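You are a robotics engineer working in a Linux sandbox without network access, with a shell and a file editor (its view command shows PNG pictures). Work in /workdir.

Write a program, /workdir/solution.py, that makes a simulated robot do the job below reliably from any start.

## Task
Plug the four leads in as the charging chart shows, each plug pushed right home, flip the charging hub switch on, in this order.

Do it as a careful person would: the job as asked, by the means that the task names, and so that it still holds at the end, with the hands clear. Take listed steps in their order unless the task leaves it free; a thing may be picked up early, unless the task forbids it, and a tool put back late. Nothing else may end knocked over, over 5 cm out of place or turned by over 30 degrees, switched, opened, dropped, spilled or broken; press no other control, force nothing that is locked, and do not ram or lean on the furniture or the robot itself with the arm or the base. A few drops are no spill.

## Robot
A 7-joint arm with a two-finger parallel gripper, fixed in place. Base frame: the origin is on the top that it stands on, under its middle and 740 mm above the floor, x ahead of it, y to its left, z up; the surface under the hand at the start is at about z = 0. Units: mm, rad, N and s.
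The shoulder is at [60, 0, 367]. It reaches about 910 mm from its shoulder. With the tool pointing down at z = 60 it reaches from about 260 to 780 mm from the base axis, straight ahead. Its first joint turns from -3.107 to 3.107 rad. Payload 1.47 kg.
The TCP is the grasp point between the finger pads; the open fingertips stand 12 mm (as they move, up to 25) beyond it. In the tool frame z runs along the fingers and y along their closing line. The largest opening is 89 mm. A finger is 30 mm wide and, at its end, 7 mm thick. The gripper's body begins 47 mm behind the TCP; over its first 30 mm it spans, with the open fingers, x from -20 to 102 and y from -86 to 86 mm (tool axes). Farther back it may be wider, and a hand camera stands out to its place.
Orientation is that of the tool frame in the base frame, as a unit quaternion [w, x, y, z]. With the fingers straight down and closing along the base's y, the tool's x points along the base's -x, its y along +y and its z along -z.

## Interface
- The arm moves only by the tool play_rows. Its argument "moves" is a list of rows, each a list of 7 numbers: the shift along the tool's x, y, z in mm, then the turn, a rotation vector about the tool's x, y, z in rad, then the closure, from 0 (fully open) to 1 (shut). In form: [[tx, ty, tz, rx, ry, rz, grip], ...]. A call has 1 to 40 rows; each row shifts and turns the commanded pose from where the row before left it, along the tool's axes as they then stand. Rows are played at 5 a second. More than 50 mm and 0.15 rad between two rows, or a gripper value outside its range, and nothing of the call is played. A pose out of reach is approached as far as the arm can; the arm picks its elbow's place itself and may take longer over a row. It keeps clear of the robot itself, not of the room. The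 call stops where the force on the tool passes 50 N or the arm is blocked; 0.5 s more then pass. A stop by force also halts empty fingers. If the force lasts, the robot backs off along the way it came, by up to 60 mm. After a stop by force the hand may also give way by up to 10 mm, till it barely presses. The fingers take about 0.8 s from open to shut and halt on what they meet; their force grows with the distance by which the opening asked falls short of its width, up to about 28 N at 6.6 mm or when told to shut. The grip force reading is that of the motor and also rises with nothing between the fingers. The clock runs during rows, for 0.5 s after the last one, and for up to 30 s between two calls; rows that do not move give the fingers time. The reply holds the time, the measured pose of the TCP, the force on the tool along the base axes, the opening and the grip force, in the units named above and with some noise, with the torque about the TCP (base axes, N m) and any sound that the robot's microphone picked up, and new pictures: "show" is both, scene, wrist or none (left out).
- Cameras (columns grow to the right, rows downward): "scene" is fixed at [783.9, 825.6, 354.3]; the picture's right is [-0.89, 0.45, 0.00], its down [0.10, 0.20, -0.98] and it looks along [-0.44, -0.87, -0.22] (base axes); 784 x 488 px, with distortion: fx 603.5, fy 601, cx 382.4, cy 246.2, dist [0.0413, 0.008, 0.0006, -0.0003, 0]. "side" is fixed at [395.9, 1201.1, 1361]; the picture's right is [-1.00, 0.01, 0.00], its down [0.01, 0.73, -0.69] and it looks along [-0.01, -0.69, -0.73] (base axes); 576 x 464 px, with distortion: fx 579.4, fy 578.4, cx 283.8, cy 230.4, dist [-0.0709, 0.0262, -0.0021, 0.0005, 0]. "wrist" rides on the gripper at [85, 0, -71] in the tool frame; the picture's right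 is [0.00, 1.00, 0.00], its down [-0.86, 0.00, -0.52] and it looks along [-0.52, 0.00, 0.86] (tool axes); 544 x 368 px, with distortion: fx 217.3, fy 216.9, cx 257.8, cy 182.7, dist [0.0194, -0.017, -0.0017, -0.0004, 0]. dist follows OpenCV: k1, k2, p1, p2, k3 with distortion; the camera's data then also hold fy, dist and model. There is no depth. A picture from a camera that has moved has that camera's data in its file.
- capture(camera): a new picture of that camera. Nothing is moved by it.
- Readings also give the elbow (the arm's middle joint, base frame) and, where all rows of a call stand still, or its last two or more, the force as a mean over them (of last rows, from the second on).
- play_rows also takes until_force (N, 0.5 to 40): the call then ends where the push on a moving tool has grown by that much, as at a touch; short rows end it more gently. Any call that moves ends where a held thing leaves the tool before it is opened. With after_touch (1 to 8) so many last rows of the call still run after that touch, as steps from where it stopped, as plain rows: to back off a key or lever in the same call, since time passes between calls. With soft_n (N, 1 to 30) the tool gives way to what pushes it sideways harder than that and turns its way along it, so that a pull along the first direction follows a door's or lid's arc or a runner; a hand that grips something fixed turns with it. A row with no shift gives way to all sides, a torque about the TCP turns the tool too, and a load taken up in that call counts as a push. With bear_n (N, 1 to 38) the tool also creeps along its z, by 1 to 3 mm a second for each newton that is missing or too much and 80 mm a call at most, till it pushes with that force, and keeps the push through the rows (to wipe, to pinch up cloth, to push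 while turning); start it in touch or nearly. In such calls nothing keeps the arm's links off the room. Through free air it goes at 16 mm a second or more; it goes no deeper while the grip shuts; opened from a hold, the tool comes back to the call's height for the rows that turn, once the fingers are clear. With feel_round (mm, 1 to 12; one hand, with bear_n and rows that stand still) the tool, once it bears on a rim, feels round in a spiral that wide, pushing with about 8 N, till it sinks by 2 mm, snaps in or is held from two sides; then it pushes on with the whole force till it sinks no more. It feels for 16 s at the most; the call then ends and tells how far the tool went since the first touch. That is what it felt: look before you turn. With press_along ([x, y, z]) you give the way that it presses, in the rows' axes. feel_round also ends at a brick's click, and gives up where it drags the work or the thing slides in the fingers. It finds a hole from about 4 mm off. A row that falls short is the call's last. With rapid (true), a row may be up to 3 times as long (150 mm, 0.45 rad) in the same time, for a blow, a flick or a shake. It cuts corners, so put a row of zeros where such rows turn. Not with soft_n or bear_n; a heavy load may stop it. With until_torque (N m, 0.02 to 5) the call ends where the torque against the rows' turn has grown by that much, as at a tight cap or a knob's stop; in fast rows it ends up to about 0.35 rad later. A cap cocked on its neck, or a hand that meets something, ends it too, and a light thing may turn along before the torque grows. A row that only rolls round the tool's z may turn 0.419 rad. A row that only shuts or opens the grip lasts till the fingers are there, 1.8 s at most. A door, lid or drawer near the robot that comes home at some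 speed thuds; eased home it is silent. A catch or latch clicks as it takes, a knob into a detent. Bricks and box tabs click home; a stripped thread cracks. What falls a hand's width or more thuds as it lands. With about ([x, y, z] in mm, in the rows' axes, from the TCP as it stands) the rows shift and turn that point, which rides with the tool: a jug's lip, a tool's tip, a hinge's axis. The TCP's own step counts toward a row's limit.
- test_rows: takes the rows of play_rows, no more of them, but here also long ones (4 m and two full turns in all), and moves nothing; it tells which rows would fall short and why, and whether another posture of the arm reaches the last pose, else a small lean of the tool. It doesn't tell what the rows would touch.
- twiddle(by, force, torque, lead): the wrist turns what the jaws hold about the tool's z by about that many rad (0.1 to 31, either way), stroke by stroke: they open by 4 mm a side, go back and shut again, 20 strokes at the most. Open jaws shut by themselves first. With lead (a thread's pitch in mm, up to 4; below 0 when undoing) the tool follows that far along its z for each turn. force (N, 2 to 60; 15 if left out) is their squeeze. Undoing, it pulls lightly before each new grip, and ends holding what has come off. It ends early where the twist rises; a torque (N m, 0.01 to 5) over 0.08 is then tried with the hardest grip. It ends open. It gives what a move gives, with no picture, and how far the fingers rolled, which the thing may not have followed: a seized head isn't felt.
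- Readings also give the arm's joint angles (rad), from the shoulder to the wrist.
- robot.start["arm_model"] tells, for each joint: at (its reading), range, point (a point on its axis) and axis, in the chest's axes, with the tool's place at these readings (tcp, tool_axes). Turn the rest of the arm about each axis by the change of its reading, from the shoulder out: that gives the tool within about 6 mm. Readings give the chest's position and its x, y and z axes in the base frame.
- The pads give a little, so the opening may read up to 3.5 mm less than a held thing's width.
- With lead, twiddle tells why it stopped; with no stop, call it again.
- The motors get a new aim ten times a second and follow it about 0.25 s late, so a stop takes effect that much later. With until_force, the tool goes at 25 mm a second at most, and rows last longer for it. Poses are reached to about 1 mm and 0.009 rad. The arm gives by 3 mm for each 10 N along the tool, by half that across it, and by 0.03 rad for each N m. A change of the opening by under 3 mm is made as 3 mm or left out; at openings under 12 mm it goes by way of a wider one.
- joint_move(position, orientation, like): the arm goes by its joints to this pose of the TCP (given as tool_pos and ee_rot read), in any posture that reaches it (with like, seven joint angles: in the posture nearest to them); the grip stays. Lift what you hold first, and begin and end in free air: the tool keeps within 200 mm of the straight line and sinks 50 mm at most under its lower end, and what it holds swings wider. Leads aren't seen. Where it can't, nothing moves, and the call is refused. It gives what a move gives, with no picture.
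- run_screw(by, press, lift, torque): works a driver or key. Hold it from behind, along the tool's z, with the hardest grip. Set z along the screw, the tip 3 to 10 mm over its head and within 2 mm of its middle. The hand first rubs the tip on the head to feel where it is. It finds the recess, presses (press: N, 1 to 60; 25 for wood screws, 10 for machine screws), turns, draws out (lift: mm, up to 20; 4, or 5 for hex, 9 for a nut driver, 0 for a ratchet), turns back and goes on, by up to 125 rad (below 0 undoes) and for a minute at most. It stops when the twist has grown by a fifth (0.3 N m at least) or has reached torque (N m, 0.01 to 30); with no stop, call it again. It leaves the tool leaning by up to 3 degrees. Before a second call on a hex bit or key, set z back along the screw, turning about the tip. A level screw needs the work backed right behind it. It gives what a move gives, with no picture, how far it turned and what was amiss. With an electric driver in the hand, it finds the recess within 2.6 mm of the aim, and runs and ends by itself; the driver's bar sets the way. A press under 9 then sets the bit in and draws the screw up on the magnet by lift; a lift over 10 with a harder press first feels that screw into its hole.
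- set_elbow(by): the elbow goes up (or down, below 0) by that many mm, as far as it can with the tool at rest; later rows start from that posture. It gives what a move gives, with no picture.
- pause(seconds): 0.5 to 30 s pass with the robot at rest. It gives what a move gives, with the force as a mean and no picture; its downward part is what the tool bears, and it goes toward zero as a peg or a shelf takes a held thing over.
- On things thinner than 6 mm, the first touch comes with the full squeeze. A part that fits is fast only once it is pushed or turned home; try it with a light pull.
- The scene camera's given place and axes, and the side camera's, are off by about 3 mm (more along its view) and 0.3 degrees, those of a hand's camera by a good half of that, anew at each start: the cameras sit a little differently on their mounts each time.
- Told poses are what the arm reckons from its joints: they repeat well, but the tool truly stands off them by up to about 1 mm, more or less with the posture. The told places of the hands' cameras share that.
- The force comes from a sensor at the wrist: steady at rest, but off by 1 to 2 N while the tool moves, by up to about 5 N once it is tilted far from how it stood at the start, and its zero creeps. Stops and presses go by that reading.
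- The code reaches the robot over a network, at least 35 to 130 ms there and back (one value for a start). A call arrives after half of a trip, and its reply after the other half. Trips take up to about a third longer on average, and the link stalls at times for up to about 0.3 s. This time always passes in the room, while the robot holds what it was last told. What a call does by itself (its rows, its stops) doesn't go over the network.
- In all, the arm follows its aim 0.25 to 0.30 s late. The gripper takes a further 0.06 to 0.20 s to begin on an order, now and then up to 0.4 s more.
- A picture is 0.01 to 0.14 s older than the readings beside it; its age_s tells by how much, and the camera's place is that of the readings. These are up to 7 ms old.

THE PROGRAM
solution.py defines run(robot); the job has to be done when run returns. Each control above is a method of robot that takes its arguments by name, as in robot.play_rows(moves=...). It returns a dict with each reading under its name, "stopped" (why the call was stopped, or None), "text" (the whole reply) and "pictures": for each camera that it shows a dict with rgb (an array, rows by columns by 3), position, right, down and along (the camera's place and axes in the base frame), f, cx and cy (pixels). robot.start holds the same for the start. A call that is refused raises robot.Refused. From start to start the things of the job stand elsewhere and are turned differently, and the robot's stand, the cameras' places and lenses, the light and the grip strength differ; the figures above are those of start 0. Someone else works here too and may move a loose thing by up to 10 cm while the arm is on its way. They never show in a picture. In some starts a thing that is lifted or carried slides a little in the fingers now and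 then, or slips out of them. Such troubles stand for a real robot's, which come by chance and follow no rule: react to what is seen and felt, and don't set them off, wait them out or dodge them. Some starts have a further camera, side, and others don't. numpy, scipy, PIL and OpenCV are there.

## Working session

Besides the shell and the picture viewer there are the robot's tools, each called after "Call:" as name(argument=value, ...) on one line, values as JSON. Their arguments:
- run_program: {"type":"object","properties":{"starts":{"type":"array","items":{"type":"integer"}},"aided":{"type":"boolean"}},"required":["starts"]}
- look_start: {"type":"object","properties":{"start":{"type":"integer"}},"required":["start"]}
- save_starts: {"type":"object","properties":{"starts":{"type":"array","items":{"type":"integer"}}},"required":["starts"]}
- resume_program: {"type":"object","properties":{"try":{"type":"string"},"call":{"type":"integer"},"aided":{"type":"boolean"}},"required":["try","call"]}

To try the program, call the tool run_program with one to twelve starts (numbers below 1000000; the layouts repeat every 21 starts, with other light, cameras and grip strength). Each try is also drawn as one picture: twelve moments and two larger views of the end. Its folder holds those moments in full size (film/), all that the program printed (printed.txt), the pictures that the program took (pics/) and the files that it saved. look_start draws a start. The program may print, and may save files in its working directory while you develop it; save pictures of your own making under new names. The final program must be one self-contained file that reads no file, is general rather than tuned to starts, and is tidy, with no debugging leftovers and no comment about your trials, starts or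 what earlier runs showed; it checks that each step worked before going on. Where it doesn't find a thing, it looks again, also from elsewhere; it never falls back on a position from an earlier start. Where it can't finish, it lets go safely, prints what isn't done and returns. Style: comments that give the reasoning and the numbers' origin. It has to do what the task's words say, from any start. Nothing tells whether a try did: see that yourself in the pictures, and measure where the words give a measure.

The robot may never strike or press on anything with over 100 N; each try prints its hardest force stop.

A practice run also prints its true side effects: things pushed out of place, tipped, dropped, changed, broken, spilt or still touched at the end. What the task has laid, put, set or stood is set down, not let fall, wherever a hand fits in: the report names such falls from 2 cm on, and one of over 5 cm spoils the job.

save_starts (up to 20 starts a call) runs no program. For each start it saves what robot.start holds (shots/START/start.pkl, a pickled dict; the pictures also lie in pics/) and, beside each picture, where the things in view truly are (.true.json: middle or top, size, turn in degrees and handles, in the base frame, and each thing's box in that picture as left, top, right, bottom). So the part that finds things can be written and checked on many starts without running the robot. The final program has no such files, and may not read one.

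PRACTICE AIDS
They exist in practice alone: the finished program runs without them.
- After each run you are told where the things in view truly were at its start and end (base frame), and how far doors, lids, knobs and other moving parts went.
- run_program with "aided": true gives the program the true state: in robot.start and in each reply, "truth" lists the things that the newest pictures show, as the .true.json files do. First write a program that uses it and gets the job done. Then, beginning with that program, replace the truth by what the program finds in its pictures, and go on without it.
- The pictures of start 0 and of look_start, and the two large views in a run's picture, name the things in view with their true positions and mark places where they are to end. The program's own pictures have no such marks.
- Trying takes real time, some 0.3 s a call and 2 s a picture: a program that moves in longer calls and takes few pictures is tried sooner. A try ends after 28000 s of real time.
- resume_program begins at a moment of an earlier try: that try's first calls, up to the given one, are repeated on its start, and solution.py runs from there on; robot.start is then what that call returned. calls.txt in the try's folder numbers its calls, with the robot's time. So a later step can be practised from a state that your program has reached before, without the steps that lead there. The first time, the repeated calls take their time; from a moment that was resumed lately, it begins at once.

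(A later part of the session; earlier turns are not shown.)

```bash
cd /workdir; cat src/d_room.py src/e_sight.py
```

```text
# ---------------------------------------------------------------- the station and what stands round it

class Socket:
    """A port of the hub or a dock's socket; place is its middle in the face."""

    def __init__(self, name, shape, place):
        self.name, self.shape, self.place = name, shape, place
        self.label = self.seen_from = None      # a dock's name as a picture, and the camera's place for it
        self.colour = None      # the lead that the chart assigns to it
        self.filled = self.home = False         # a plug sticks in it; that plug is right home
        self.failures = self.tumbles = 0        # vain attempts at its plug; times that it was rolled over
        self.tried = []         # where its plug was taken to be laid out


class Station:
    """The row of hub and docks. Its axes: left as one faces the sockets, outward, up."""

    def __init__(self, origin, yaw):
        self.origin, self.yaw = origin, yaw     # the foot of the hub's face; the way that plugs go in
        self.inward, self.left = heading(yaw), heading(yaw + np.pi / 2)
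        self.axes = np.array([self.left, -self.inward, UP])
        self.ports, self.docks = [], []

    @property
    def sockets(self):
        return self.ports + self.docks

    def at(self, left, out, up):
        return self.origin + np.array([left, out, up]) @ self.axes

    def local(self, points):
        return (points - self.origin) @ self.axes.T

    def obstacles(self):
        """Boxes in the station's axes, measured in pictures and rounded up."""
        boxes = [((-94, -66, 0), (94, 0, 51)), ((-76, -62, 0), (-44, -30, 63)),     # the hub; its switch
                 ((-500, -400, 0), (500, -110, 275))]                               # the chart
        docks = [self.local(dock.place)[0] for dock in self.docks]
        for low, high in [(left - 43, left + 43) for left in docks] or [(-500, -150), (150, 500)]:
            boxes += [((low, -110, 0), (high, 0, 47)),                                          # a dock
                      ((low, -110, 0), (high, -16, 124)), ((low, -110, 0), (high, -30, 240))]   # its device
        for socket in self.sockets:
            if socket.filled:
                left, _, up = self.local(socket.place)
                boxes.append(((left - 9, 0, 0), (left + 9, BODY + 12, up + 6)))
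        return np.array(boxes, float)

    def clearance(self, poses, gap, held=None):
        """The least room between the hand, at any of these poses, and what stands on the table."""
        hand = np.concatenate([box_points(*box) for box in hand_boxes(gap)] + ([] if held is None else [held]))
        points = np.concatenate([hand @ axes.T + place for place, axes in poses])
        plate = box_distance(points, np.array([-300, -140, 0]), np.array([140, 210, 105]))  # the robot's own foot
        column = np.hypot(points[:, 0], points[:, 1]) - 100
        local = self.local(points)
        local = local[local[:, 1] < 120]
        near = [box_distance(local, low, high).min(initial=np.inf) for low, high in self.obstacles()]
        return min(plate.min(), column.min(), *near)


def along_path(start, poses, spacing=25.0):
    """The poses that rows pass through on their way."""
    passed, (place, axes) = [], start
    for goal, goal_axes in poses:
        spin = turn_between(axes, goal_axes)
        count = int(1 + (np.linalg.norm(goal - place) + 120 * np.linalg.norm(spin)) / spacing)
        passed += [(place + k / count * (goal - place), axes @ turn(k / count * spin)) for k in range(1, count + 1)]
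        place, axes = goal, goal_axes
    return passed


# ---------------------------------------------------------------- the camera's place

def camera_shift(view, arm):
    """How far the hand camera sits off its told place (tool frame), from the open fingers' outline."""
    inner, tip = arm.gap / 2, finger_reach(arm.gap)
    edges = []      # points on the outline, each with the edge's direction
    for side in (-1, 1):
        edges += [([FINGER_HALF, side * (inner + y), tip], [0, 1, 0]) for y in (2.5, 3.5, 4.5)]
        edges += [([x, side * inner, tip], [1, 0, 0]) for x in np.linspace(-10, 10, 9)]
        edges += [([-FINGER_HALF, side * inner, tip - z], [0, 0, 1]) for z in np.linspace(5, 28, 9)]
    points, ways = (np.array(part, float) for part in zip(*edges))

    def shown(points):
        return view.pixel(points @ arm.axes.T + arm.place)

    at = shown(points)
    along = shown(points + ways) - at
    normals = np.c_[along[:, 1], -along[:, 0]] / np.linalg.norm(along, axis=1)[:, None]
    pads = shown(np.sign(points) * [0, inner + 3, 0] - [0, 0, 2])
    normals *= np.sign(((at - pads) * normals).sum(1))[:, None]
    steps = np.arange(-9, 9.01, 0.25)
    grey = ndimage.gaussian_filter(view.rgb.mean(2), 0.6)
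    profiles = ndimage.map_coordinates(grey, [at[:, k, None] + normals[:, k, None] * steps for k in (1, 0)])
    slopes = np.gradient(profiles, 0.25, axis=1)
    near = slopes[:, 4:-4].argmax(1)[:, None] + np.arange(9)
    weights = np.take_along_axis(slopes, near, 1)
    weights = np.clip(weights - 0.5 * weights.max(1, keepdims=True), 1e-6, None)
    found = at + normals * ((weights * steps[near]).sum(1) / weights.sum(1))[:, None]
    sharp = slopes.max(1) > 15
    fit = least_squares(lambda shift: ((shown(points - shift) - found) * normals).sum(1) * sharp, np.zeros(3),
                        loss="soft_l1", f_scale=0.2)
    shift = fit.x - [-0.3, 0.0, 1.5]     # what this measure reads for a camera in its told place
    return shift if sharp.mean() > 0.6 and np.abs(shift).max() < 7 else np.zeros(3)


# ---------------------------------------------------------------- hub, docks and chart in pictures

HUB_HALF, HUB_DEPTH, HUB_TOP = 93.0, 64.0, 50.0
PORTS_AT = np.array([60.0, 20.0, -20.0, -60.0])     # ports 1 to 4, to the left of the face's middle
SOCKET_HEIGHT = 29.8                                # of ports and docks' sockets alike
SWITCH_AT = np.array([-60.0, -46.0, 59.0])          # the rocker's top, in the station's axes


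def table_colour(view):
    """The table fills most of the picture's upper half whenever the hand looks down at it."""
    return np.median(view.rgb[:view.rgb.shape[0] // 2].reshape(-1, 3), 0)


def spot_hub(view):
    """The station's rough pose from the hub: a dark box with a red rocker near one end. None if not seen."""
    white = table_colour(view)
    tint = chroma(cv2.GaussianBlur(view.rgb, (0, 0), 0.7), white)
    red = (np.abs(np.angle(tint)) < 0.25) & (np.abs(tint) > 0.45) & (view.free > 0)
    dark = np.maximum(np.clip((0.55 - (view.rgb / white).max(2)) / 0.15, 0, 1), red)[::2, ::2]
    corners = np.array(list(itertools.product((-HUB_HALF, HUB_HALF), (-HUB_DEPTH, 0), (0, HUB_TOP))))
    pixels = np.argwhere(view.free[::2, ::2] > 0)
    dark, pixels = dark[tuple(pixels.T)], 2.0 * pixels[:, ::-1]

    def depth(v, chosen):
        station = Station(np.r_[v[:2], 0], v[2])
        return inside(view.pixel(corners @ station.axes + station.origin), pixels[chosen])

    def contrast(v, chosen):
        deep = depth(v, chosen)
        within, around = dark[chosen][deep > 0], dark[chosen][(deep < 0) & (deep > -8)]
        return within.mean() - around.mean() if min(len(within), len(around)) > 60 else 0.0

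    best, found = 0.5, None
    count, labels = cv2.connectedComponents(cv2.morphologyEx(red.astype(np.uint8), cv2.MORPH_OPEN, np.ones((4, 4))))
    for pixel in ndimage.center_of_mass(red, labels, range(1, count)):
        rocker = view.on_plane(pixel[::-1], SWITCH_AT[2] * UP, UP)
        near = np.linalg.norm(view.on_plane(pixels, 25 * UP, UP) - rocker, axis=1) < 240
        guesses = [np.r_[(rocker - SWITCH_AT @ Station(rocker, yaw).axes)[:2], yaw] for yaw in np.arange(48) * np.pi / 24]
        guess = max(guesses, key=lambda v: contrast(v, near))
        near = np.abs(depth(guess, np.s_[:])) < 14
        if contrast(guess, near) < 0.3:
            continue
        v = least_squares(lambda v: 0.5 + 0.5 * np.tanh(depth(v, near) / 2) - dark[near], guess, x_scale=[1, 1, 0.01]).x
        if contrast(v, np.s_[:]) > best and np.linalg.norm(v[:2] - guess[:2]) < 20:
            best, found = contrast(v, np.s_[:]), Station(np.r_[v[:2], 0], v[2])
    return found


def face_picture(view, station, middle, half_width, half_height, cell=0.25):
    """A patch of the row's face as one who stands before it sees it: grey values, where they count, their places."""
    grid = plane_grid(middle, -station.left, -UP, np.arange(-half_width, half_width + cell / 2, cell),
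                      np.arange(-half_height, half_height + cell / 2, cell))
    return view.sample(view.rgb.max(2), grid), view.sample(view.free * (view.leads < 0.7), grid), grid


def socket_response(grey, clear, shape, cell=0.25):
    """How much each place of a face picture looks like a socket: a dark hole, in a bright rim or wall."""
    x, y = np.abs(np.meshgrid(np.arange(-10, 10 + cell / 2, cell), np.arange(-7, 7 + cell / 2, cell)))
    if shape is WIDE:       # the rim of a port measures 14.2 by 6.8
        depth = np.minimum(6.7 - x, 3.0 - y)
        parts = np.abs(depth) < 0.55, (np.abs(depth) > 1.2) & (depth > -2.4)
    else:                   # a dock's slot measures 10 by 4, its round hole 6.5 across
        depth = 3.25 - np.hypot(x, y) if shape.round else np.minimum(5 - x, 2 - y)
        parts = (depth < -0.2) & (depth > -2.2), depth > 0.2
    kernels = [(part / part.sum()).astype(np.float32) for part in parts]
    shares = [cv2.filter2D(clear, -1, kernel) for kernel in kernels]
    bright, dark = (cv2.filter2D(np.log(grey + 12) * clear, -1, kernel) / (share + 1e-6)
                    for kernel, share in zip(kernels, shares))
    return (bright - dark) * (np.minimum(*shares) > 0.6)


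def spot_socket(view, station, socket, reach):
    """Where a socket shows within reach of its reckoned place, as a point of the face; None if it doesn't."""
    grey, clear, grid = face_picture(view, station, socket.place, reach + 10, reach + 7)
    response = socket_response(grey, clear, socket.shape)[28:-28, 40:-40]
    row, column = np.unravel_index(response.argmax(), response.shape)
    around = response[max(row - 1, 0):row + 2, max(column - 1, 0):column + 2]
    if around.size < 9 or around.min() < (0.06 if socket.shape is WIDE else 0.3):
        return None
    return grid[row + 28, column + 40]


def measure_hub(view, station):
    """The station's pose from the row of ports, whose spacing gives the distance. None if they don't show."""
    best, rough = 0.0, None
    for out, swing in itertools.product(np.arange(-21, 22, 3), np.radians(np.arange(-6, 6.1, 2))):
        trial = Station(station.at(0, out, 0), station.yaw + swing)
        grey, clear, grid = face_picture(view, trial, trial.at(0, 0, SOCKET_HEIGHT), 95, 12, 0.5)
        response = np.minimum(socket_response(grey, clear, WIDE, 0.5), 0.3)[14:-14]
        together = sum(response[:, 80 * k + 20:80 * k + 121] for k in range(4))
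        if together.max() > best:
            row, column = np.unravel_index(together.argmax(), together.shape)
            best, rough = together.max(), Station(grid[row + 14, column + 140] - SOCKET_HEIGHT * UP, trial.yaw)
    if rough is None:
        return None
    seen = [(left, spot_socket(view, rough, Socket("", WIDE, rough.at(left, 0, SOCKET_HEIGHT)), 2.5)) for left in PORTS_AT]
    seen = [(left, view.pixel(point)) for left, point in seen if point is not None]
    if len(seen) < 3:
        return None

    def misses(v):
        trial = Station(v[:3], v[3])
        shown = [view.pixel(trial.at(left, 0, SOCKET_HEIGHT)) - pixel for left, pixel in seen]
        return np.r_[np.ravel(shown), 0.3 * v[2]]      # the hub stands on the table, at about z = 0

    fit = least_squares(misses, np.r_[rough.origin, rough.yaw], loss="soft_l1", f_scale=0.4, x_scale=[1, 1, 1, 0.01])
    return Station(fit.x[:3], fit.x[3]) if abs(fit.x[2]) < 5 and np.median(np.abs(fit.fun)) < 0.6 else None


def ink(grey):
    """How much darker than its paper each pixel of a line of text is."""
    paper = cv2.morphologyEx(grey, cv2.MORPH_CLOSE, np.ones((len(grey) // 2 | 1,) * 2))
    return 1 - grey / np.maximum(paper, 1)


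def cut_out(text):
    spans = []
    for axis, share in ((1, 0.45), (0, 0.35)):
        profile = ndimage.gaussian_filter1d(text.mean(axis), 1.0)
        marked = np.nonzero(profile >= share * np.percentile(profile, 90))[0]
        spans.append(slice(marked[0], marked[-1] + 1))
    return text[tuple(spans)]


def likeness(name, label):
    """How well a name from the chart matches a dock's label, on which names are 66 to 78 wide."""
    def strokes(text):      # without what is the same all along a line, such as the dock's lower edge
        return cv2.GaussianBlur(text, (0, 0), 1.5) - cv2.blur(text, (41, 1))

    return max(cv2.matchTemplate(strokes(label), strokes(cv2.resize(name, (2 * width, 2 * height), interpolation=cv2.INTER_AREA)),
                                 cv2.TM_CCOEFF_NORMED).max() for width in range(66, 79) for height in (7, 8, 10))


def spot_docks(view, station):
    """The docks' sockets in a picture of the row: dark holes in a white face, each with a name below."""
    middle = station.at(station.local(view.place)[0], 0, SOCKET_HEIGHT)
    grey, clear, grid = face_picture(view, station, middle, 170, 16, 0.5)
    responses = [socket_response(grey, clear, shape, 0.5) for shape in (NARROW, ROUND)]
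    wall = cv2.medianBlur(np.clip(grey, 0, 255).astype(np.uint8), 41)
    best = np.max(responses, 0) * (wall > 0.45 * table_colour(view).mean())
    best *= (np.abs(station.local(grid)[..., 0]) > HUB_HALF + 30) & (np.abs(grid[..., 2] - middle[2]) < 7)
    docks = []
    for peak in map(tuple, np.argwhere((best == ndimage.maximum_filter(best, 81)) & (best > 0.55))):
        dock = Socket("dock", (NARROW, ROUND)[int(responses[1][peak] > responses[0][peak])], grid[peak])
        place = spot_socket(view, station, dock, 2)
        sides = view.sample(view.rgb.max(2), (grid[peak] + np.outer([-30, -20, -12, 12, 20, 30], station.left))[None])
        if place is not None and np.median(np.abs(sides / wall[peak] - 1)) < 0.25:
            dock.place, dock.seen_from = place, view.place
            dock.label = ink(face_picture(view, station, place - 19 * UP, 42, 10, 0.5)[0])
            docks.append(dock)
    return docks


def read_chart(view, white):
    """The chart's rows from the top, each as (the bar's colour, the dock's name). None if it is not all seen."""
    tint = chroma(cv2.GaussianBlur(view.rgb, (0, 0), 0.6), white)
    vivid = ((np.abs(tint) > 0.27) & (view.free > 0) & ((view.rgb / white).max(2) > 0.3)).astype(np.uint8)
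    lines = np.zeros_like(vivid)
    for rise in range(-6, 7):
        stroke = cv2.line(np.zeros((13, 51), np.uint8), (0, 6 - rise), (50, 6 + rise), 1)
        lines |= cv2.morphologyEx(vivid, cv2.MORPH_OPEN, stroke)
    count, labels = cv2.connectedComponents(lines)
    bars = []
    for label in range(1, count):
        rows, columns = np.nonzero(labels == label)
        length = np.ptp(columns)
        if length > 55 and len(rows) < length ** 2 / 8:
            ends = np.array([columns.max(), columns.min()], float)     # the hand camera shows the chart upside down
            colour = tint[rows, columns]
            bars.append((np.c_[ends, np.polyval(np.polyfit(columns, rows, 1), ends)],
                         colour[np.abs(colour) >= np.percentile(np.abs(colour), 70)].mean()))
    bars.sort(key=lambda bar: -bar[0][:, 1].mean())
    sheet = np.array([[x, row] for row in range(4) for x in (0, 1)], np.float32)   # bars run from x = 0 to 1
    for group in itertools.combinations(bars[:12], 4):
        ends = np.concatenate([bar[0] for bar in group])
        to_picture = cv2.findHomography(sheet, ends)[0]
        hues = [abs(np.angle(a[1] / b[1])) for a, b in itertools.combinations(group, 2)]
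        if to_picture is None or min(hues) < 0.25 or np.abs(cv2.perspectiveTransform(sheet[None], to_picture) - ends).max() > 4:
            continue
        rows = []
        for row, (_, colour) in enumerate(group):   # the name stands in a box at the bar's right end
            box = np.stack(np.meshgrid(np.linspace(1.03, 1.8, 240), row + np.linspace(-0.38, 0.16, 44)), -1)
            at = cv2.perspectiveTransform(box, to_picture).astype(np.float32)
            if cv2.remap(view.free, at, None, cv2.INTER_NEAREST).mean() > 0.97:
                rows.append((colour, cut_out(ink(cv2.remap(view.rgb.mean(2), at, None, cv2.INTER_CUBIC)))))
        if len(rows) == 4:
            return rows
    return None
```

```bash
cd /workdir; cat src/f_hand.py src/g_job.py
```

```text
# ---------------------------------------------------------------- grasps

LEAN = 0.15         # keeps the hand's body off the devices that stand on the docks
HOLD_AT = 21.0      # the fingers' middle behind the body's front, which leaves 6 between them and the face
CARRY = 55.0        # a carried plug rides this high: over the plugs that are in already
HOVER = 60.0        # from this height the camera sees the whole plug past the fingers


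class Grasp:
    """The hand's pose for taking what lies at a point of the table by its sides."""

    def __init__(self, point, yaw, width, spare, table, lean=LEAN):
        self.point, self.yaw, self.width, self.opening = point, yaw, width, width + 2 * spare
        self.table, self.axes = table, tool_frame(yaw, lean)
        tips = np.r_[point[:2], table + FINGER_HALF * abs(np.sin(lean))]
        self.place = tips - finger_reach(width) * self.axes[:, 2]

    def raised(self, height, back=0.0):
        return self.place + height * UP - back * heading(self.yaw), self.axes

    def patch(self, along, across):
        return plane_grid(np.r_[self.point[:2], self.table + CABLE / 2], heading(self.yaw),
                          heading(self.yaw + np.pi / 2), along, across)

    def litter(self, view, plug):
        """The area of lead (mm2) that the fingers would land on or pinch, other than the plug itself."""
        across = np.arange(self.width / 2 + 2, self.opening / 2 + 8.5)
        patch = self.patch(np.arange(-FINGER_HALF - 1, FINGER_HALF + 2), np.r_[-across, across])
        pixels = view.pixel(patch).reshape(-1, 2)
        own = np.maximum(plug.depth(view, pixels, 0), plug.depth(view, pixels, 1)).reshape(patch.shape[:2])
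        between = self.patch(np.arange(-FINGER_HALF, FINGER_HALF), np.arange(-self.width / 2, self.width / 2))
        others = view.leads - view.layers[plug.colour]
        return ((view.sample(view.leads, patch) * (own < -1.5)).sum() + view.sample(others, between).sum()
                + 0.2 * (1 - view.sample(view.free, patch)).sum())


class Held:
    """A plug's pose in the tool frame."""

    def __init__(self, plug, place, axes):
        self.colour, self.shape = plug.colour, plug.shape
        self.place = axes.T @ (plug.place - place) * [1, 0, 1]      # the pads centre it and square it up
        way = unit(axes.T @ plug.axes[:, 0] * [1, 0, 1])
        side = np.array([0.0, -np.sign(way[0]), 0.0])
        self.axes = np.c_[way, side, np.cross(way, side)]

    def tool_pose(self, place, axes):
        """Where the tool has to be for the plug to have this pose."""
        tool_axes = axes @ self.axes.T
        return place - tool_axes @ self.place, tool_axes

    def front(self, arm):
        return arm.place + arm.axes @ self.place

    def slide(self, view):
        """By how many pixels the body's front and rear show up or down the picture from where they should."""
        place, axes = view.tool
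        parts = [view.pixel((part @ self.axes.T + self.place) @ axes.T + place) for part in self.shape.parts[:2]]
        shown, shifts, moved = view.layers[self.colour] > 0.4, np.arange(-14, 15), []
        half = int(0.7 * self.shape.width)
        for end in (parts[0][:, 1].max(), parts[0][:, 1].min()):
            columns, rows = np.meshgrid(round(parts[0][:, 0].mean()) + np.arange(-half, half + 1), round(end) + np.arange(-7, 8))
            pixels = np.c_[columns.ravel(), rows.ravel()]
            model = (np.max([inside(part, pixels) for part in parts], 0) > 0).reshape(rows.shape)
            wrong = [np.abs(shown[rows + k, columns].mean(1) - model.mean(1)).mean() + 0.004 * abs(k) for k in shifts]
            moved.append(shifts[np.argmin(wrong)] if min(wrong) < 0.3 else shifts[-1])
        return np.array(moved)

    def points(self):
        return np.concatenate(self.shape.parts) @ self.axes.T + self.place


# ---------------------------------------------------------------- getting about and looking

class Worker:
    """The arm with what it knows of the table: moves clear of things and takes pictures."""

    def __init__(self, robot):
        self.arm = Arm(robot)
        self.first_view = View(robot.start["pictures"]["wrist"])
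        self.arm.camera_shift = camera_shift(self.first_view, self.arm)
        self.white = table_colour(self.first_view)
        self.station = None
        self.colours = []
        self.touches = [0.0]    # heights at which the table was felt; it is told to be at about 0

    def log(self, *words):
        pass

    @property
    def table(self):
        return float(np.median(self.touches))

    def look(self, tag=""):
        view = self.arm.look()
        if self.colours:
            paint(view, self.white, self.colours)
        return view

    def clearance(self, poses, gap=None, held=None):
        if self.station is None:    # nothing on the table is taller than the chart, 265
            return min(place[2] for place, _ in poses) - 290
        return self.station.clearance(poses, self.arm.gap if gap is None else gap, held)

    def swing_is_clear(self, first, last):
        """Whether the hand stays clear while the joints go evenly from one posture to the other."""
        count = int(3 + np.abs(last - first).max() / 0.12)
        poses = [self.arm.kinematics.forward(joints)[:2] for joints in np.linspace(first, last, count)]
        ends = [poses[0], poses[-1]]
        high_enough = min(place[2] for place, _ in poses) > min(min(place[2] for place, _ in ends) - 12, 130)
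        return high_enough and self.clearance(poses) > min(25.0, self.clearance(ends) - 4)

    def stops(self, joints, start, goal, splits):
        """Poses with their postures that lead to a goal by clear swings; None if there are none."""
        last = self.arm.kinematics.posture(*goal)
        if last is None or self.clearance([goal]) < 8:
            return None
        if self.swing_is_clear(joints, last):
            return [(*goal, last)]
        outward = -self.station.inward if self.station else np.zeros(3)
        for up, out in ((40, 30), (130, 60), (240, 30)) if splits else ():
            middle = ((start[0] + goal[0]) / 2 + up * UP + out * outward, start[1] @ turn(turn_between(start[1], goal[1]) / 2))
            first = self.stops(joints, start, middle, splits - 1)
            rest = first and self.stops(first[-1][2], middle, goal, splits - 1)
            if rest:
                return first + rest
        return None

    def travel(self, place, axes):
        """Goes to a pose by the joints, so that the arm arrives in its usual posture."""
        arm = self.arm
        if arm.kinematics.posture(place, axes) is None or self.clearance([(place, axes)]) < 8:
            raise Trouble("out of reach")
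        for rise in (0, 110, 110):
            if rise:
                arm.shift(min(rise, max(520 - arm.place[2], 0)) * UP)
            plans = (self.stops(arm.joints, (arm.place, arm.axes), (place, axes), splits) for splits in (1, 2))
            stops = next(filter(None, plans), [])
            self.log("travel", rise, len(stops))
            for stop in stops:
                try:
                    arm.take_posture(*stop)
                except arm.robot.Refused as e:
                    self.log("refused", stop[0], stop[2], arm.joints)
                    line = [stop[:2]]
                    if self.clearance(along_path((arm.aim, arm.aim_axes), line)) < 8 or not arm.reaches(line):
                        raise Trouble("out of reach") from None
                    arm.move(line)
                if arm.stopped or np.linalg.norm(arm.place - stop[0]) > 10:
                    self.log("travel fell short", arm.stopped)
                    break
            if np.linalg.norm(arm.place - place) < 10 and np.linalg.norm(turn_between(arm.axes, axes)) < 0.05:
                return
        raise Trouble("no clear way for the arm")

    def look_from(self, camera, turns, tag=""):
        """A picture with the camera at a place, in the first of the hand's turns that the arm can take."""
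        for axes in turns:
            try:
                self.travel(camera - axes @ CAMERA_AT, axes)
            except Trouble:
                continue
            return self.look(tag)
        return None

    def look_at_row(self, left, out, up, lean, tag=""):
        """A picture toward the row from a place in its axes; rolling the hand helps at very far or near places."""
        camera = self.station.at(left, out, up)
        side = np.sign(self.station.left @ camera) * np.sign(np.linalg.norm(camera[:2]) - 450)
        return self.look_from(camera, [tool_frame(self.station.yaw, lean, side * roll) for roll in (0, 0.3, 0.6)], tag)

    # ---- learning the station

    def find_hub(self):
        """Looks down from several places till the hub shows, then measures its ports from the front."""
        stands = [None] + [(np.array([x, y, 450.0]), yaw) for x, y in ((360, 100), (360, -120), (480, 0), (360, 300))
                           for yaw in (-0.8, 0.3)]
        for stand in stands:
            self.station = None
            view = self.look_from(stand[0], [tool_frame(stand[1], -0.2)], "find") if stand else self.look("find")
            self.station = spot_hub(view) if view else None
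            if self.station is None:
                continue
            for left, out, up in ((0, 165, 115), (50, 150, 100), (-50, 150, 130)):
                view = self.look_at_row(left, out, up, 0.5, "hub")
                measured = measure_hub(view, self.station) if view else None
                if measured:
                    self.station = measured
                    return
        raise Trouble("the hub was not found")

    def find_chart(self):
        """The chart leans behind the hub; its rows give the leads' colours and the docks' names."""
        for left, out, up in ((20, 15, 330), (-60, 25, 350), (100, 25, 350), (20, 70, 400), (-140, 50, 380), (190, 50, 380)):
            view = self.look_at_row(left, out, up, 0.55, "chart")
            rows = read_chart(view, self.white) if view else None
            if rows:
                self.colours = [colour for colour, _ in rows]
                return [name for _, name in rows]
        raise Trouble("the chart could not be read")

    def find_docks(self, names):
        """Looks along the row on both sides of the hub till every name of the chart is found on a dock."""
        seen = []
        for left, out, up in ((260, 180, 130), (-260, 170, 130), (190, 200, 150), (-190, 180, 150),
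                              (330, 160, 110), (-320, 150, 110)):
            view = self.look_at_row(left, out, up, 0.5, "docks")
            seen += spot_docks(view, self.station) if view else []
            scores = np.array([[likeness(name, dock.label) for name in names] for dock in seen]).reshape(-1, len(names))
            scores = np.where(scores == scores.max(1, keepdims=True), scores, 0)
            if len(seen) and scores.max(0).min() > 0.6:     # a wrong name matches by 0.5 at most, the right one by 0.8
                docks = [seen[k] for k in scores.argmax(0)]
                if min(np.linalg.norm(a.place - b.place) for a, b in itertools.combinations(docks, 2)) > 50:
                    return docks
        raise Trouble("not all docks were found")

    def learn_station(self):
        self.find_hub()
        docks = self.find_docks(self.find_chart())
        hub = self.station
        # All sockets are level: where the docks' rays pass that height, the row's long line is found.
        level = hub.origin[2] + SOCKET_HEIGHT
        places = [d.seen_from + (d.place - d.seen_from) * (level - d.seen_from[2]) / (d.place[2] - d.seen_from[2]) for d in docks]
        lefts, outs, _ = hub.local(np.array(places + [hub.origin])).T
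        station = self.station = Station(hub.origin * [1, 1, 0], hub.yaw + np.arctan(np.polyfit(lefts, outs, 1)[0]))
        station.ports = [Socket(f"hub port {k + 1}", WIDE, station.at(left, 0, SOCKET_HEIGHT)) for k, left in enumerate(PORTS_AT)]
        station.docks = docks
        for row, (port, dock) in enumerate(zip(station.ports, docks)):
            ray = dock.place - dock.seen_from
            dock.place = dock.seen_from + ray * ((station.origin - dock.seen_from) @ station.inward / (ray @ station.inward))
            dock.place[2] = SOCKET_HEIGHT
            dock.name = f"the dock of chart row {row + 1}"
            port.colour = dock.colour = row

    # ---- finding the plugs

    def seated(self, socket):
        return Plug(socket.colour, socket.shape, socket.place, self.station.yaw)

    def loose_plugs(self, view, colour):
        """The lead's plugs that are not in yet, as far as the picture shows them: {socket: plug}."""
        sockets = [s for s in self.station.sockets if s.colour == colour]

        def usable(points):
            ok = self.station.local(points)[..., 1] > 2
            for socket in sockets:
                if socket.filled:
                    shown = view.on_plane(view.pixel(self.seated(socket).middle), points[0, 0], UP)
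                    ok &= np.linalg.norm(points - shown, axis=-1) > 20
            return ok

        def cost(plugs):
            found = [plug for plug in plugs if plug]
            if len(found) == 2 and np.linalg.norm(found[0].middle - found[1].middle) < 11:
                return np.inf
            return sum(plug.misfit if plug else 0.4 for plug in plugs)

        wanted = [s for s in sockets if not s.filled]
        options = [[plug.fitted([view], self.table) for plug in spot_plugs(view, colour, s.shape, self.table, usable)]
                   + [None] for s in wanted]
        return {s: plug for s, plug in zip(wanted, min(itertools.product(*options), key=cost)) if plug}

    def survey(self, enough):
        """The loose plugs, {socket: (plug, view)}; looks from more places till enough are found."""
        found = {}
        wanted = [s for s in self.station.sockets if not s.filled]
        for left, out in ((0, 120), (0, 300), (230, 130), (-230, 120), (120, 60), (-120, 60)):
            view = self.look_at_row(left, out, 390, -0.3, "survey")
            for colour in {s.colour for s in wanted if s not in found} if view else ():
                seen = self.loose_plugs(view, colour)
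                if len(seen) >= sum(s.colour == colour for s in found):
                    found.update({s: (plug, view) for s, plug in seen.items()})
            if enough(found) or len(found) == len(wanted):
                break
        return found

    def look_down_on(self, point, yaw, tag=""):
        """A close picture from straight above a point, if possible with the hand turned to yaw."""
        for height in (190, 280):
            for way in (yaw, self.station.yaw, yaw_of(point)):
                turns = [tool_frame(way, lean) for lean in (-0.3, -0.05)]
                view = self.look_from(np.r_[point[:2], height], turns, tag)
                if view:
                    return view
        raise Trouble("no place to look from")

    def examine(self, socket, plug):
        """Finds a plug again from close above; someone may have moved it since it was seen."""
        for _ in range(3):
            view = self.look_down_on(plug.at(-BODY - 5), plug.yaw, "top")
            seen = self.loose_plugs(view, socket.colour).get(socket)
            if seen is None:
                break
            self.log("top", seen)
            if np.linalg.norm(seen.middle - plug.middle) < 30:
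                return seen, view
            plug = seen
        raise Trouble("the plug is not where it was seen")

    def stands_out(self, socket, view):
        """How far a socket's plug stands out from home in a picture; None if there is no plug."""
        seated = self.seated(socket)
        plug = seated.fitted([view], socket.place[2] - socket.shape.height / 2)
        out, aside, _ = (seated.place - plug.place) @ seated.axes
        self.log("check", socket.name, out, aside, plug.misfit)
        return out if plug.misfit < 0.35 and abs(aside) < 4 and abs(wrap(plug.yaw - seated.yaw)) < 0.3 else None
```

```bash
cd /workdir; cat src/h_work.py
```

```text
# ---------------------------------------------------------------- the job

LEAD_REACH = 370.0      # a plug can lie this far from its lead's other socket: 440 of cable, less the bends
PULL_LIMIT = 4.5        # a carry stops at this pull; a plug may come out of its socket from 5 N on
FLAT = 1.0              # a plug that lies flat is gripped to within this of its width
GRIP_PUSH = 19.0        # pushed harder than about 27 N, a plug slides in the fingers
FULL_PUSH = 42.0        # plugs need up to 35 N, and the robot stops by itself at 50
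# Where to try, left and up, when the tip meets the face; a socket takes a tip from about 2 off.
SEARCH = ((0, 0), (0, 2.2), (0, -2.2), (-2.5, 0), (2.5, 0), (0, 4.4), (0, -4.4), (-2.5, 2.5), (2.5, 2.5))


class Job(Worker):

    # ---- taking and laying down

    def can_take(self, grasp):
        return (self.clearance([grasp.raised(0), grasp.raised(HOVER / 2)], grasp.opening) > 2
                and self.clearance([grasp.raised(HOVER)], grasp.opening) > 8
                and self.arm.kinematics.posture(*grasp.raised(HOVER)) is not None)

    def take(self, grasp, stand_off):
        """Lowers the open fingers till they feel the table, and shuts them. Gives the pose before shutting."""
        arm = self.arm
        arm.opening = grasp.opening
        arm.move([grasp.raised(HOVER), grasp.raised(45)])
        arm.move([grasp.raised(18)], until_force=3)
        self.settle(grasp.raised(16))
        arm.shift(-21 * UP, step=4, until_force=2.5)
        felt = arm.place[2] - grasp.place[2] + grasp.table + 0.7        # the arm gives by that much at the touch
        self.log("touch", (arm.place - grasp.place) @ frame(grasp.yaw), arm.force, arm.stopped)
        if abs(felt - self.table) < 2:
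            self.touches.append(felt)
        elif felt - self.table > stand_off:
            arm.move([grasp.raised(HOVER)])
            raise Trouble("a finger landed on something")
        arm.shift(0.7 * UP)
        pose = arm.place, arm.axes
        arm.grip(0.0)
        self.log("gap", arm.gap)
        return pose

    def let_go(self, opening):
        self.arm.grip(opening)
        self.arm.shift(-22 * self.arm.axes[:, 2])
        self.arm.shift(45 * UP)

    def lower_and_let_go(self, rise=0.7):
        self.arm.shift(-(self.arm.place[2] - self.table) * UP, until_force=2.5)
        self.arm.shift(rise * UP)
        self.let_go(self.arm.gap + 9)

    def lift(self, grasp, plug, view):
        """Lifts what is held; from under another lead it is first drawn out backward."""
        front = np.linalg.norm(plug.place[:2] - grasp.point[:2]) + plug.shape.tip
        ahead = plane_grid(np.r_[plug.at(plug.shape.tip)[:2], self.table + 8], -heading(plug.yaw),
                           heading(plug.yaw + np.pi / 2), np.arange(-2, max(front - 10, 16)), np.arange(-8, 9))
        away = (grasp.place + 6 * UP - (front + 12) * heading(plug.yaw), grasp.axes)
        if view.sample(view.leads - view.layers[plug.colour], ahead).sum() > 12 and self.clearance([away]) > 3:
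            self.log("draw out")
            self.arm.move([away], until_force=PULL_LIMIT)
        return self.arm.shift((grasp.place[2] + CARRY - 5 - self.arm.aim[2]) * UP, until_force=PULL_LIMIT)

    def open_places(self, plug, pivot, slack, least, overview):
        """Shifts and spins of the hand, best first, that bring a plug to free table with its cable trailing.

        Pushed back into its own cable a plug ends up tilted, so it is swung about a pivot on that cable.
        With slack, the fingers hold the pivot, and the plug is dragged along by so much cable."""
        anchors = [s.place for s in self.station.sockets if s.colour == plug.colour and s.filled]
        clutter = overview.leads - 0.6 * overview.layers[plug.colour] + 0.15 * (1 - overview.free)
        options = []
        for reach, way in itertools.product(least + np.array([0, 25, 50, 85, 130, 190]), np.arange(16) * np.pi / 8):
            shift = reach * heading(way)
            line = (plug.middle - pivot + (-shift if slack else shift)) * [1, 1, 0]
            middle = pivot + shift + slack * unit(line) if slack else plug.middle + shift
            spare = np.linalg.norm(line) - (slack + least if slack else np.linalg.norm(plug.middle - pivot))
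            spin = wrap(yaw_of(line) - yaw_of(plug.middle - pivot))
            yaw = yaw_of(line) if slack else plug.yaw + spin
            around = plane_grid(np.r_[middle[:2], self.table + 2], heading(yaw), heading(yaw + np.pi / 2),
                                np.arange(-36, 29, 2), np.arange(-26, 27, 2))
            out, radius = self.station.local(middle)[1], np.linalg.norm(middle[:2])
            limits = [80 - out, out - 300, 330 - radius, radius - 700]
            limits += [np.linalg.norm((pivot + shift if slack else middle) - anchor) + slack - LEAD_REACH for anchor in anchors]
            cost = (4 * overview.sample(clutter, around).sum() + 5 * np.maximum(limits, 0).sum()
                    + (4.0 if slack else 1.2) * max(-spare, 0) + 0.25 * reach + 12 * abs(spin))
            options.append((cost, shift, np.clip(spin, -1.6, 1.6), Grasp(middle - 6 * heading(yaw), yaw, plug.shape.width, 3.0, self.table)))
        return [option[1:] for option in sorted(options, key=lambda option: option[0])]

    def lay_down(self, plug, pivot, slack, least, overview, roll=0.0):
        """Carries what is held to a place where the plug can be taken well, rolls it if asked, and lets go."""
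        arm = self.arm
        tips = arm.aim + (finger_reach(arm.gap) - 8) * arm.aim_axes[:, 2]
        for shift, spin, next_grasp in self.open_places(plug, pivot, slack, least, overview)[:40]:
            rolled = turn(spin * UP) @ turn(roll * heading(plug.yaw))
            over = tips + shift + rolled @ (arm.aim - tips), rolled @ arm.aim_axes
            down = over[0] - (tips[2] - self.table - 8 - 14 * abs(roll)) * UP, over[1]
            if (self.clearance(along_path((arm.aim, arm.aim_axes), [over, down])[1:]) > 2 and self.can_take(next_grasp)
                    and arm.reaches([over, down])):
                self.log("lay down", self.station.axes @ shift, spin, roll)
                arm.move([over], until_force=PULL_LIMIT)
                break
        self.look("laid")
        self.lower_and_let_go(0.7 + 4 * abs(roll))

    def lay_out(self, socket, plug, view, overview):
        """Takes a plug that lies badly wherever the fingers fit, by its body or its cable, and lays it in the open."""
        cable = follow_cable([view, overview], plug, self.table, 260)
        spots = [(plug.at(-back), plug.yaw, 0, view, 0.3 * abs(back - HOLD_AT)) for back in (HOLD_AT, 0, 8, 15, 32)]
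        spots += [(*spot, 6 + 0.15 * spot[2] + 40 * bool(plug.roll)) for spot in cable[1:]]
        options = []
        for (point, yaw, slack, seen_in, cost), spare, flip, lean in itertools.product(spots, (5, 3), (0, np.pi), (0, 0.35, -0.35)):
            grasp = Grasp(point, yaw + flip, CABLE if slack else plug.width, spare, self.table, lean)
            cost += grasp.litter(seen_in, plug) + flip + 5 - spare + 10 * abs(lean)
            cost += 15 * sum(np.linalg.norm(point - tried) < 12 for tried in socket.tried)
            options.append((cost, grasp, slack))
        options.sort(key=lambda option: option[0])
        cost, grasp, slack = next((option for option in options if self.can_take(option[1])), [None] * 3)
        if grasp is None:
            raise Trouble("the hand does not fit at the plug")
        self.log("lay out", cost, grasp.width, np.linalg.norm(grasp.point - plug.place))
        socket.tried.append(grasp.point)
        self.arm.opening = grasp.opening
        self.travel(*grasp.raised(HOVER))
        self.take(grasp, 7.0)
        start, gap, roll = self.arm.aim, self.arm.gap, 0.0
        if gap < 1.5:
            self.let_go(grasp.opening)
            raise Trouble("the fingers caught nothing")
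        if not slack and not plug.shape.round and 8 < gap and abs(gap - plug.shape.width) > FLAT:
            # On edge or cornerwise: roll it over, the same way for a while, since a twisted cable may roll it back.
            roll = 0.7 * (-1) ** (socket.tumbles // 3)
            socket.tumbles += 1
        self.lift(grasp, plug, view)
        moved = (self.arm.aim - start) * [1, 1, 0]
        pivot = grasp.point if slack else cable[min(6, len(cable) - 1)][0] if len(cable) > 3 else plug.at(-100)
        lifted = Plug(plug.colour, plug.shape, plug.place + moved, plug.yaw)
        self.lay_down(lifted, pivot + moved, slack, 0.0 if roll else 45.0, overview, roll)

    def put_back(self, held, overview):
        """Lays a held plug on free table, to be taken afresh."""
        arm = self.arm
        if arm.gap < 3:
            return self.let_go(held.shape.width + 9)
        arm.shift((self.table + CARRY - held.front(arm)[2]) * UP, until_force=PULL_LIMIT)
        plug = Plug(held.colour, held.shape, held.front(arm), yaw_of(arm.axes @ held.axes[:, 0]))
        upright = held.tool_pose(plug.place - 0 * self.station.inward, frame(plug.yaw))
        for out in (0, 60, 120, 180):       # a hand that is rolled to reach far has to come nearer first
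            pose = upright[0] - out * unit(plug.place * [1, 1, 0]), upright[1]
            if self.clearance([pose]) > 2 and arm.reaches([pose]):
                arm.move([pose], until_force=PULL_LIMIT)
                break
        plug = Plug(held.colour, held.shape, held.front(arm), plug.yaw)
        self.lay_down(plug, plug.at(-140), 0, 0.0, overview)

    # ---- carrying and pushing home

    def before(self, socket, held, out, left=0.0, up=0.0, roll=0.0):
        """The tool's pose with the plug's tip that far out from its socket."""
        front = socket.place + np.array([left, out + held.shape.tip, up + self.table]) @ self.station.axes
        return held.tool_pose(front, frame(self.station.yaw, roll))

    def route(self, socket, held, start):
        """A clear way from the lifted plug to its socket that the arm can follow, and the roll that it needs."""
        side = np.sign(self.station.left @ socket.place)
        short = wrap(self.station.yaw - yaw_of(start[1] @ held.axes[:, 0]))
        # The last joint turns against the yaw; where its range ends, the hand goes round the long way.
        sweeps = sorted((short, short - np.sign(short) * 2 * np.pi), key=lambda sweep: abs(self.arm.joints[6] - sweep + 1.5))
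        rolls = side * np.array([0.0, 0.25, 0.45, 0.6, 0.75][:5 if held.shape.round else 1])
        for sweep, roll in itertools.product(sweeps, rolls):
            over = self.before(socket, held, 14, up=CARRY - SOCKET_HEIGHT, roll=roll)
            ends = [over, self.before(socket, held, 10, roll=roll)]
            half = turn(sweep / 2 * UP) @ start[1]
            for wide in (0, 70, 140):
                out = -wide * self.station.inward
                poses = [(start[0] + out, start[1]), ((start[0] + over[0]) / 2 + out, half), (over[0] + out, over[1])] + ends
                if self.clearance(along_path(start, poses[:-1]), held.shape.width, held.points()) < 4:
                    continue
                if self.arm.reaches([start] + poses + [self.before(socket, held, -held.shape.tip - 22, roll=roll)]):
                    self.log("route", np.degrees(sweep), roll, wide)
                    return poses, roll
        raise Trouble("no way to the socket")

    def settle(self, pose):
        """Moves till the measured pose is the one asked for: pushes leave the robot's aim a little off."""
        arm = self.arm
        arm.move([pose], step=10)
        for _ in range(2):
            miss = pose[0] - arm.place
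            if np.linalg.norm(miss) < 0.8:
                break
            arm.shift(0.7 * miss)

    def push(self, limit, give_up=lambda push: False):
        """Pushes inward in small steps, giving way to side loads, till the snap or the limit; then eases off."""
        arm, inward, rest = self.arm, self.station.inward, self.arm.force
        arm.shift(22 * inward, step=2, until_force=4)
        for _ in range(22):
            force = arm.force - rest
            push = -force @ inward
            self.log("  push", round(self.station.local(arm.place)[1], 1), self.station.axes @ force, arm.gap, arm.sounds)
            if arm.heard("snap") or push > limit or give_up(push):
                break
            arm.shift(2.5 * inward + np.clip(0.3 * (force + push * inward), -1.2, 1.2))
        arm.move([(arm.place, arm.aim_axes)], step=8)

    def enter(self, socket, held, roll, aside):
        """Gets the tip into its socket, trying round it where it meets the face, and pushes as the grip allows."""
        arm = self.arm

        def depth():
            return (held.front(arm) - socket.place) @ self.station.inward + held.shape.tip

        def stuck(push):    # a tip that has entered goes on by 2 mm or more as the push grows to 11 N
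            depths.append(depth())
            return depths[-1] > held.shape.tip + 3 or (push > 11 and not entered())

        def entered():
            return arm.heard("snap") or depths[-1] > min(depths[0] + 1.3, 2.5)

        for left, up in SEARCH:
            self.settle(self.before(socket, held, 6, left + aside, up, roll))
            arm.sounds, depths = "", []
            self.log("try", left, up, self.station.local(arm.place)[1] + depth())
            self.push(GRIP_PUSH, stuck)
            if entered():
                return
        self.settle(self.before(socket, held, 10, aside, 0, roll))
        raise Trouble("the tip did not find its socket")

    def push_from_behind(self, socket):
        """Pushes a plug that sticks in its socket by its shoulders, with the fingers either side of the cable."""
        arm, station = self.arm, self.station
        side = np.sign(station.left @ socket.place)
        axis = socket.place + self.table * UP - (socket.shape.tip + BODY + 5 + FINGER_HALF) * station.inward
        for roll in side * np.array([0.0, 0.25, 0.45, 0.6, 0.75][:5 if socket.shape.round else 1]):
            axes = tool_frame(station.yaw, LEAN, roll)
            place = axis - (finger_reach(0) - 7.5) * axes[:, 2]
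            if arm.reaches([(place, axes), (place + 40 * station.inward, axes)]):
                break
        arm.grip(socket.shape.width + 9)
        if np.linalg.norm(place - arm.place) > 50:
            self.travel(place + 55 * UP, axes)
        arm.move([(place, axes)], until_force=6)
        self.settle((place, axes))
        arm.grip(7.0)       # the strain relief is 7 thick at the body
        self.look("behind")
        arm.sounds = ""
        self.push(FULL_PUSH, lambda push: station.local(arm.place)[1] < BODY + FINGER_HALF - 4)
        arm.shift(-2 * station.inward)

    def check_hold(self, held, tag):
        """Makes sure that the plug sits in the fingers as it did; gives the picture."""
        for step in (12 * UP, -12 * UP):    # a cable in the background may mislead one picture, but not both
            view = self.look(tag)
            slide = held.slide(view)
            self.log("slide", slide, self.arm.gap)
            # A plug that sits well shows its ends within 4 pixels of these offsets, whatever the light.
            if np.abs(slide - [-0.7, -1.3]).max() < 5 and self.arm.gap > held.shape.width - 3:
                return view
            self.arm.shift(step)
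        raise Trouble("the plug has slipped")

    def pick_up(self, socket, plug, view):
        """Takes a plug for plugging in; None if it does not lie well for that."""
        arm = self.arm
        grasps = [Grasp(plug.at(-HOLD_AT), plug.yaw, plug.shape.width, spare, self.table) for spare in (5.0, 3.0)]
        litter = [grasp.litter(view, plug) for grasp in grasps]
        self.log("litter", np.array(litter))
        grasp = grasps[1] if litter[0] > litter[1] + 3 else grasps[0]
        if min(litter) > 10 or plug.misfit > 0.2 or plug.roll or socket.failures % 4 == 3 or not self.can_take(grasp):
            return None
        arm.opening = grasp.opening
        self.travel(*grasp.raised(HOVER))
        again = plug.fitted([self.look("hover")], self.table)
        self.log("hover", again)
        if again.misfit > 0.3 or np.linalg.norm(again.middle - plug.middle) > 12:
            raise Trouble("the plug has been moved")
        # The slanting view shifts a raised plug along its length, so that comes from the view from above.
        rise = (again.place - plug.place) @ plug.axes[:, 0]
        plug = Plug(plug.colour, plug.shape, again.place - rise * plug.axes[:, 0], again.yaw)
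        grasp = Grasp(plug.at(-HOLD_AT), plug.yaw, plug.shape.width, (grasp.opening - grasp.width) / 2, self.table)
        if rise > 3:
            return None
        try:
            self.route(socket, Held(plug, grasp.place, grasp.axes), grasp.raised(CARRY - 5))
        except Trouble:
            return None
        held = Held(plug, *self.take(grasp, 2.5))
        if abs(arm.gap - grasp.width) > FLAT:
            self.let_go(grasp.opening + 2)
            return None
        self.lift(grasp, plug, view)
        return held

    def plug_in(self, socket, plug, overview):
        arm = self.arm
        plug, view = self.examine(socket, plug)
        held = self.pick_up(socket, plug, view)
        if held is None:
            socket.failures += 1
            return self.lay_out(socket, plug, view, overview)
        self.held = held
        try:
            self.check_hold(held, "lifted")
            poses, roll = self.route(socket, held, (arm.aim, arm.aim_axes))
            if not arm.move(poses, until_force=PULL_LIMIT):
                self.log(arm.stopped, arm.force)
                raise Trouble("the lead is caught")
            view = self.check_hold(held, "ready")
            # Seen between the fingers the socket's side offset is exact; its height is better known from the table.
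            seen = spot_socket(view, self.station, socket, 4.5)
            aside = 0.0 if seen is None else np.clip((seen - socket.place) @ self.station.left, -2.5, 2.5)
            self.log("seen", None if seen is None else self.station.axes @ (seen - socket.place))
            socket.place = socket.place + aside * self.station.left
            self.enter(socket, held, roll, 0.0)
        except Trouble:
            self.look("trouble")
            self.put_back(held, overview)
            raise
        socket.filled = True
        self.finish(socket, arm.heard("snap"))

    def finish(self, socket, snapped=False):
        if not snapped:
            self.push_from_behind(socket)
        socket.home = self.arm.heard("snap")
        self.log("finish", socket.name, socket.home)
        self.let_go(socket.shape.width + 9)
        self.arm.sounds = ""

    # ---- the whole job

    def check(self, sockets):
        """Looks down on plugs that should be in, and notes those that are out or not right home."""
        for group in ([s for s in sockets if s in self.station.ports],
                      [s for s in sockets if self.station.local(s.place)[0] > HUB_HALF],
                      [s for s in sockets if self.station.local(s.place)[0] < -HUB_HALF]):
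            if not group:
                continue
            left = self.station.local(np.mean([s.place for s in group], 0))[0]
            views = (self.look_at_row(left - back * np.sign(left), out, up, 0.0, "check")
                     for back, out, up in ((0, 125, 200), (60, 130, 220), (120, 140, 260)))
            for view in filter(None, views):
                outs = {socket: self.stands_out(socket, view) for socket in group}
                group = [socket for socket in group if outs[socket] is None or outs[socket] > 3.5]
                if not group:
                    break
            for socket in group if view else ():
                socket.filled, socket.home = outs[socket] is not None, False

    def next_plug(self):
        """Chooses lead by lead, the dock's end first, so that few cables cross before the hub."""
        sockets = self.station.sockets
        begun = [s for s in sockets if not s.filled and s.failures < 4
                 and any(other.filled and other.colour == s.colour for other in sockets)]
        found = self.survey(lambda found: any(s in found for s in begun))

        def litter(socket):
            plug, view = found[socket]
            return Grasp(plug.at(-HOLD_AT), plug.yaw, plug.shape.width, 3.0, self.table).litter(view, plug)

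        def cost(socket):
            plug, view = found[socket]
            row = plane_grid(self.station.at(0, -8, HUB_TOP), self.station.left, self.station.inward,
                             np.arange(-380, 380, 2.0), np.arange(0, 8, 2.0))
            draped = (view.sample(view.layers[socket.colour], row) > 0.8).sum() > 3
            lead = sum(min(litter(s), 60) for s in found if s.colour == socket.colour)
            return (min(litter(socket), 100) + 0.5 * lead + 100 * plug.misfit + 25 * max(socket.failures - 2, 0) - 60 * draped
                    - 90 * (socket in begun) - 15 * (socket in self.station.docks) + 0.15 * self.station.local(plug.place)[1])

        if not found:
            raise Trouble("no loose plug is in sight")
        socket = min(found, key=cost)
        self.log("next", socket.name, {s.name[-7:]: round(cost(s)) for s in found})
        return socket, *found[socket]

    def plug_all(self):
        """True once all eight plugs have snapped home and are seen to be so."""
        sockets = self.station.sockets
        for _ in range(MAXTRIES):
            socket = None
            try:
                if self.arm.heard("pop") or all(s.home for s in sockets):
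                    self.arm.sounds = ""
                    self.check([s for s in sockets if s.filled])
                    if all(s.home for s in sockets):
                        return True
                short = [s for s in sockets if s.filled and not s.home]
                if short:
                    self.check(short[:1])
                    if short[0].filled:
                        self.finish(short[0])
                    continue
                socket, plug, overview = self.next_plug()
                self.plug_in(socket, plug, overview)
            except Trouble as trouble:
                self.log("TROUBLE", trouble)
                if socket:
                    socket.failures += 1
        return False

    def switch_on(self):
        """Presses the rocker's near half with the edge of the shut fingers till it clicks."""
        arm = self.arm
        arm.grip(0.0)
        axes = tool_frame(self.station.yaw, 0.4)
        place = self.station.at(*SWITCH_AT + [0, 9, 1]) - axes @ [FINGER_HALF, 0, finger_reach(0)]
        clear = place + 60 * UP - 40 * self.station.inward, axes
        self.travel(*clear)
        self.look("switch0")
        arm.move([(place + 15 * UP, axes)])
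        arm.sounds = ""
        arm.shift(-25 * UP, until_force=2)
        for _ in range(14):
            self.log("switch", arm.place - place, arm.force, arm.sounds)
            if arm.heard("click") or arm.force[2] > 38:
                break
            arm.shift(-1.5 * UP)
        arm.move([(place + 15 * UP, axes), clear])
        self.look("switch1")
        return arm.heard("click")
```

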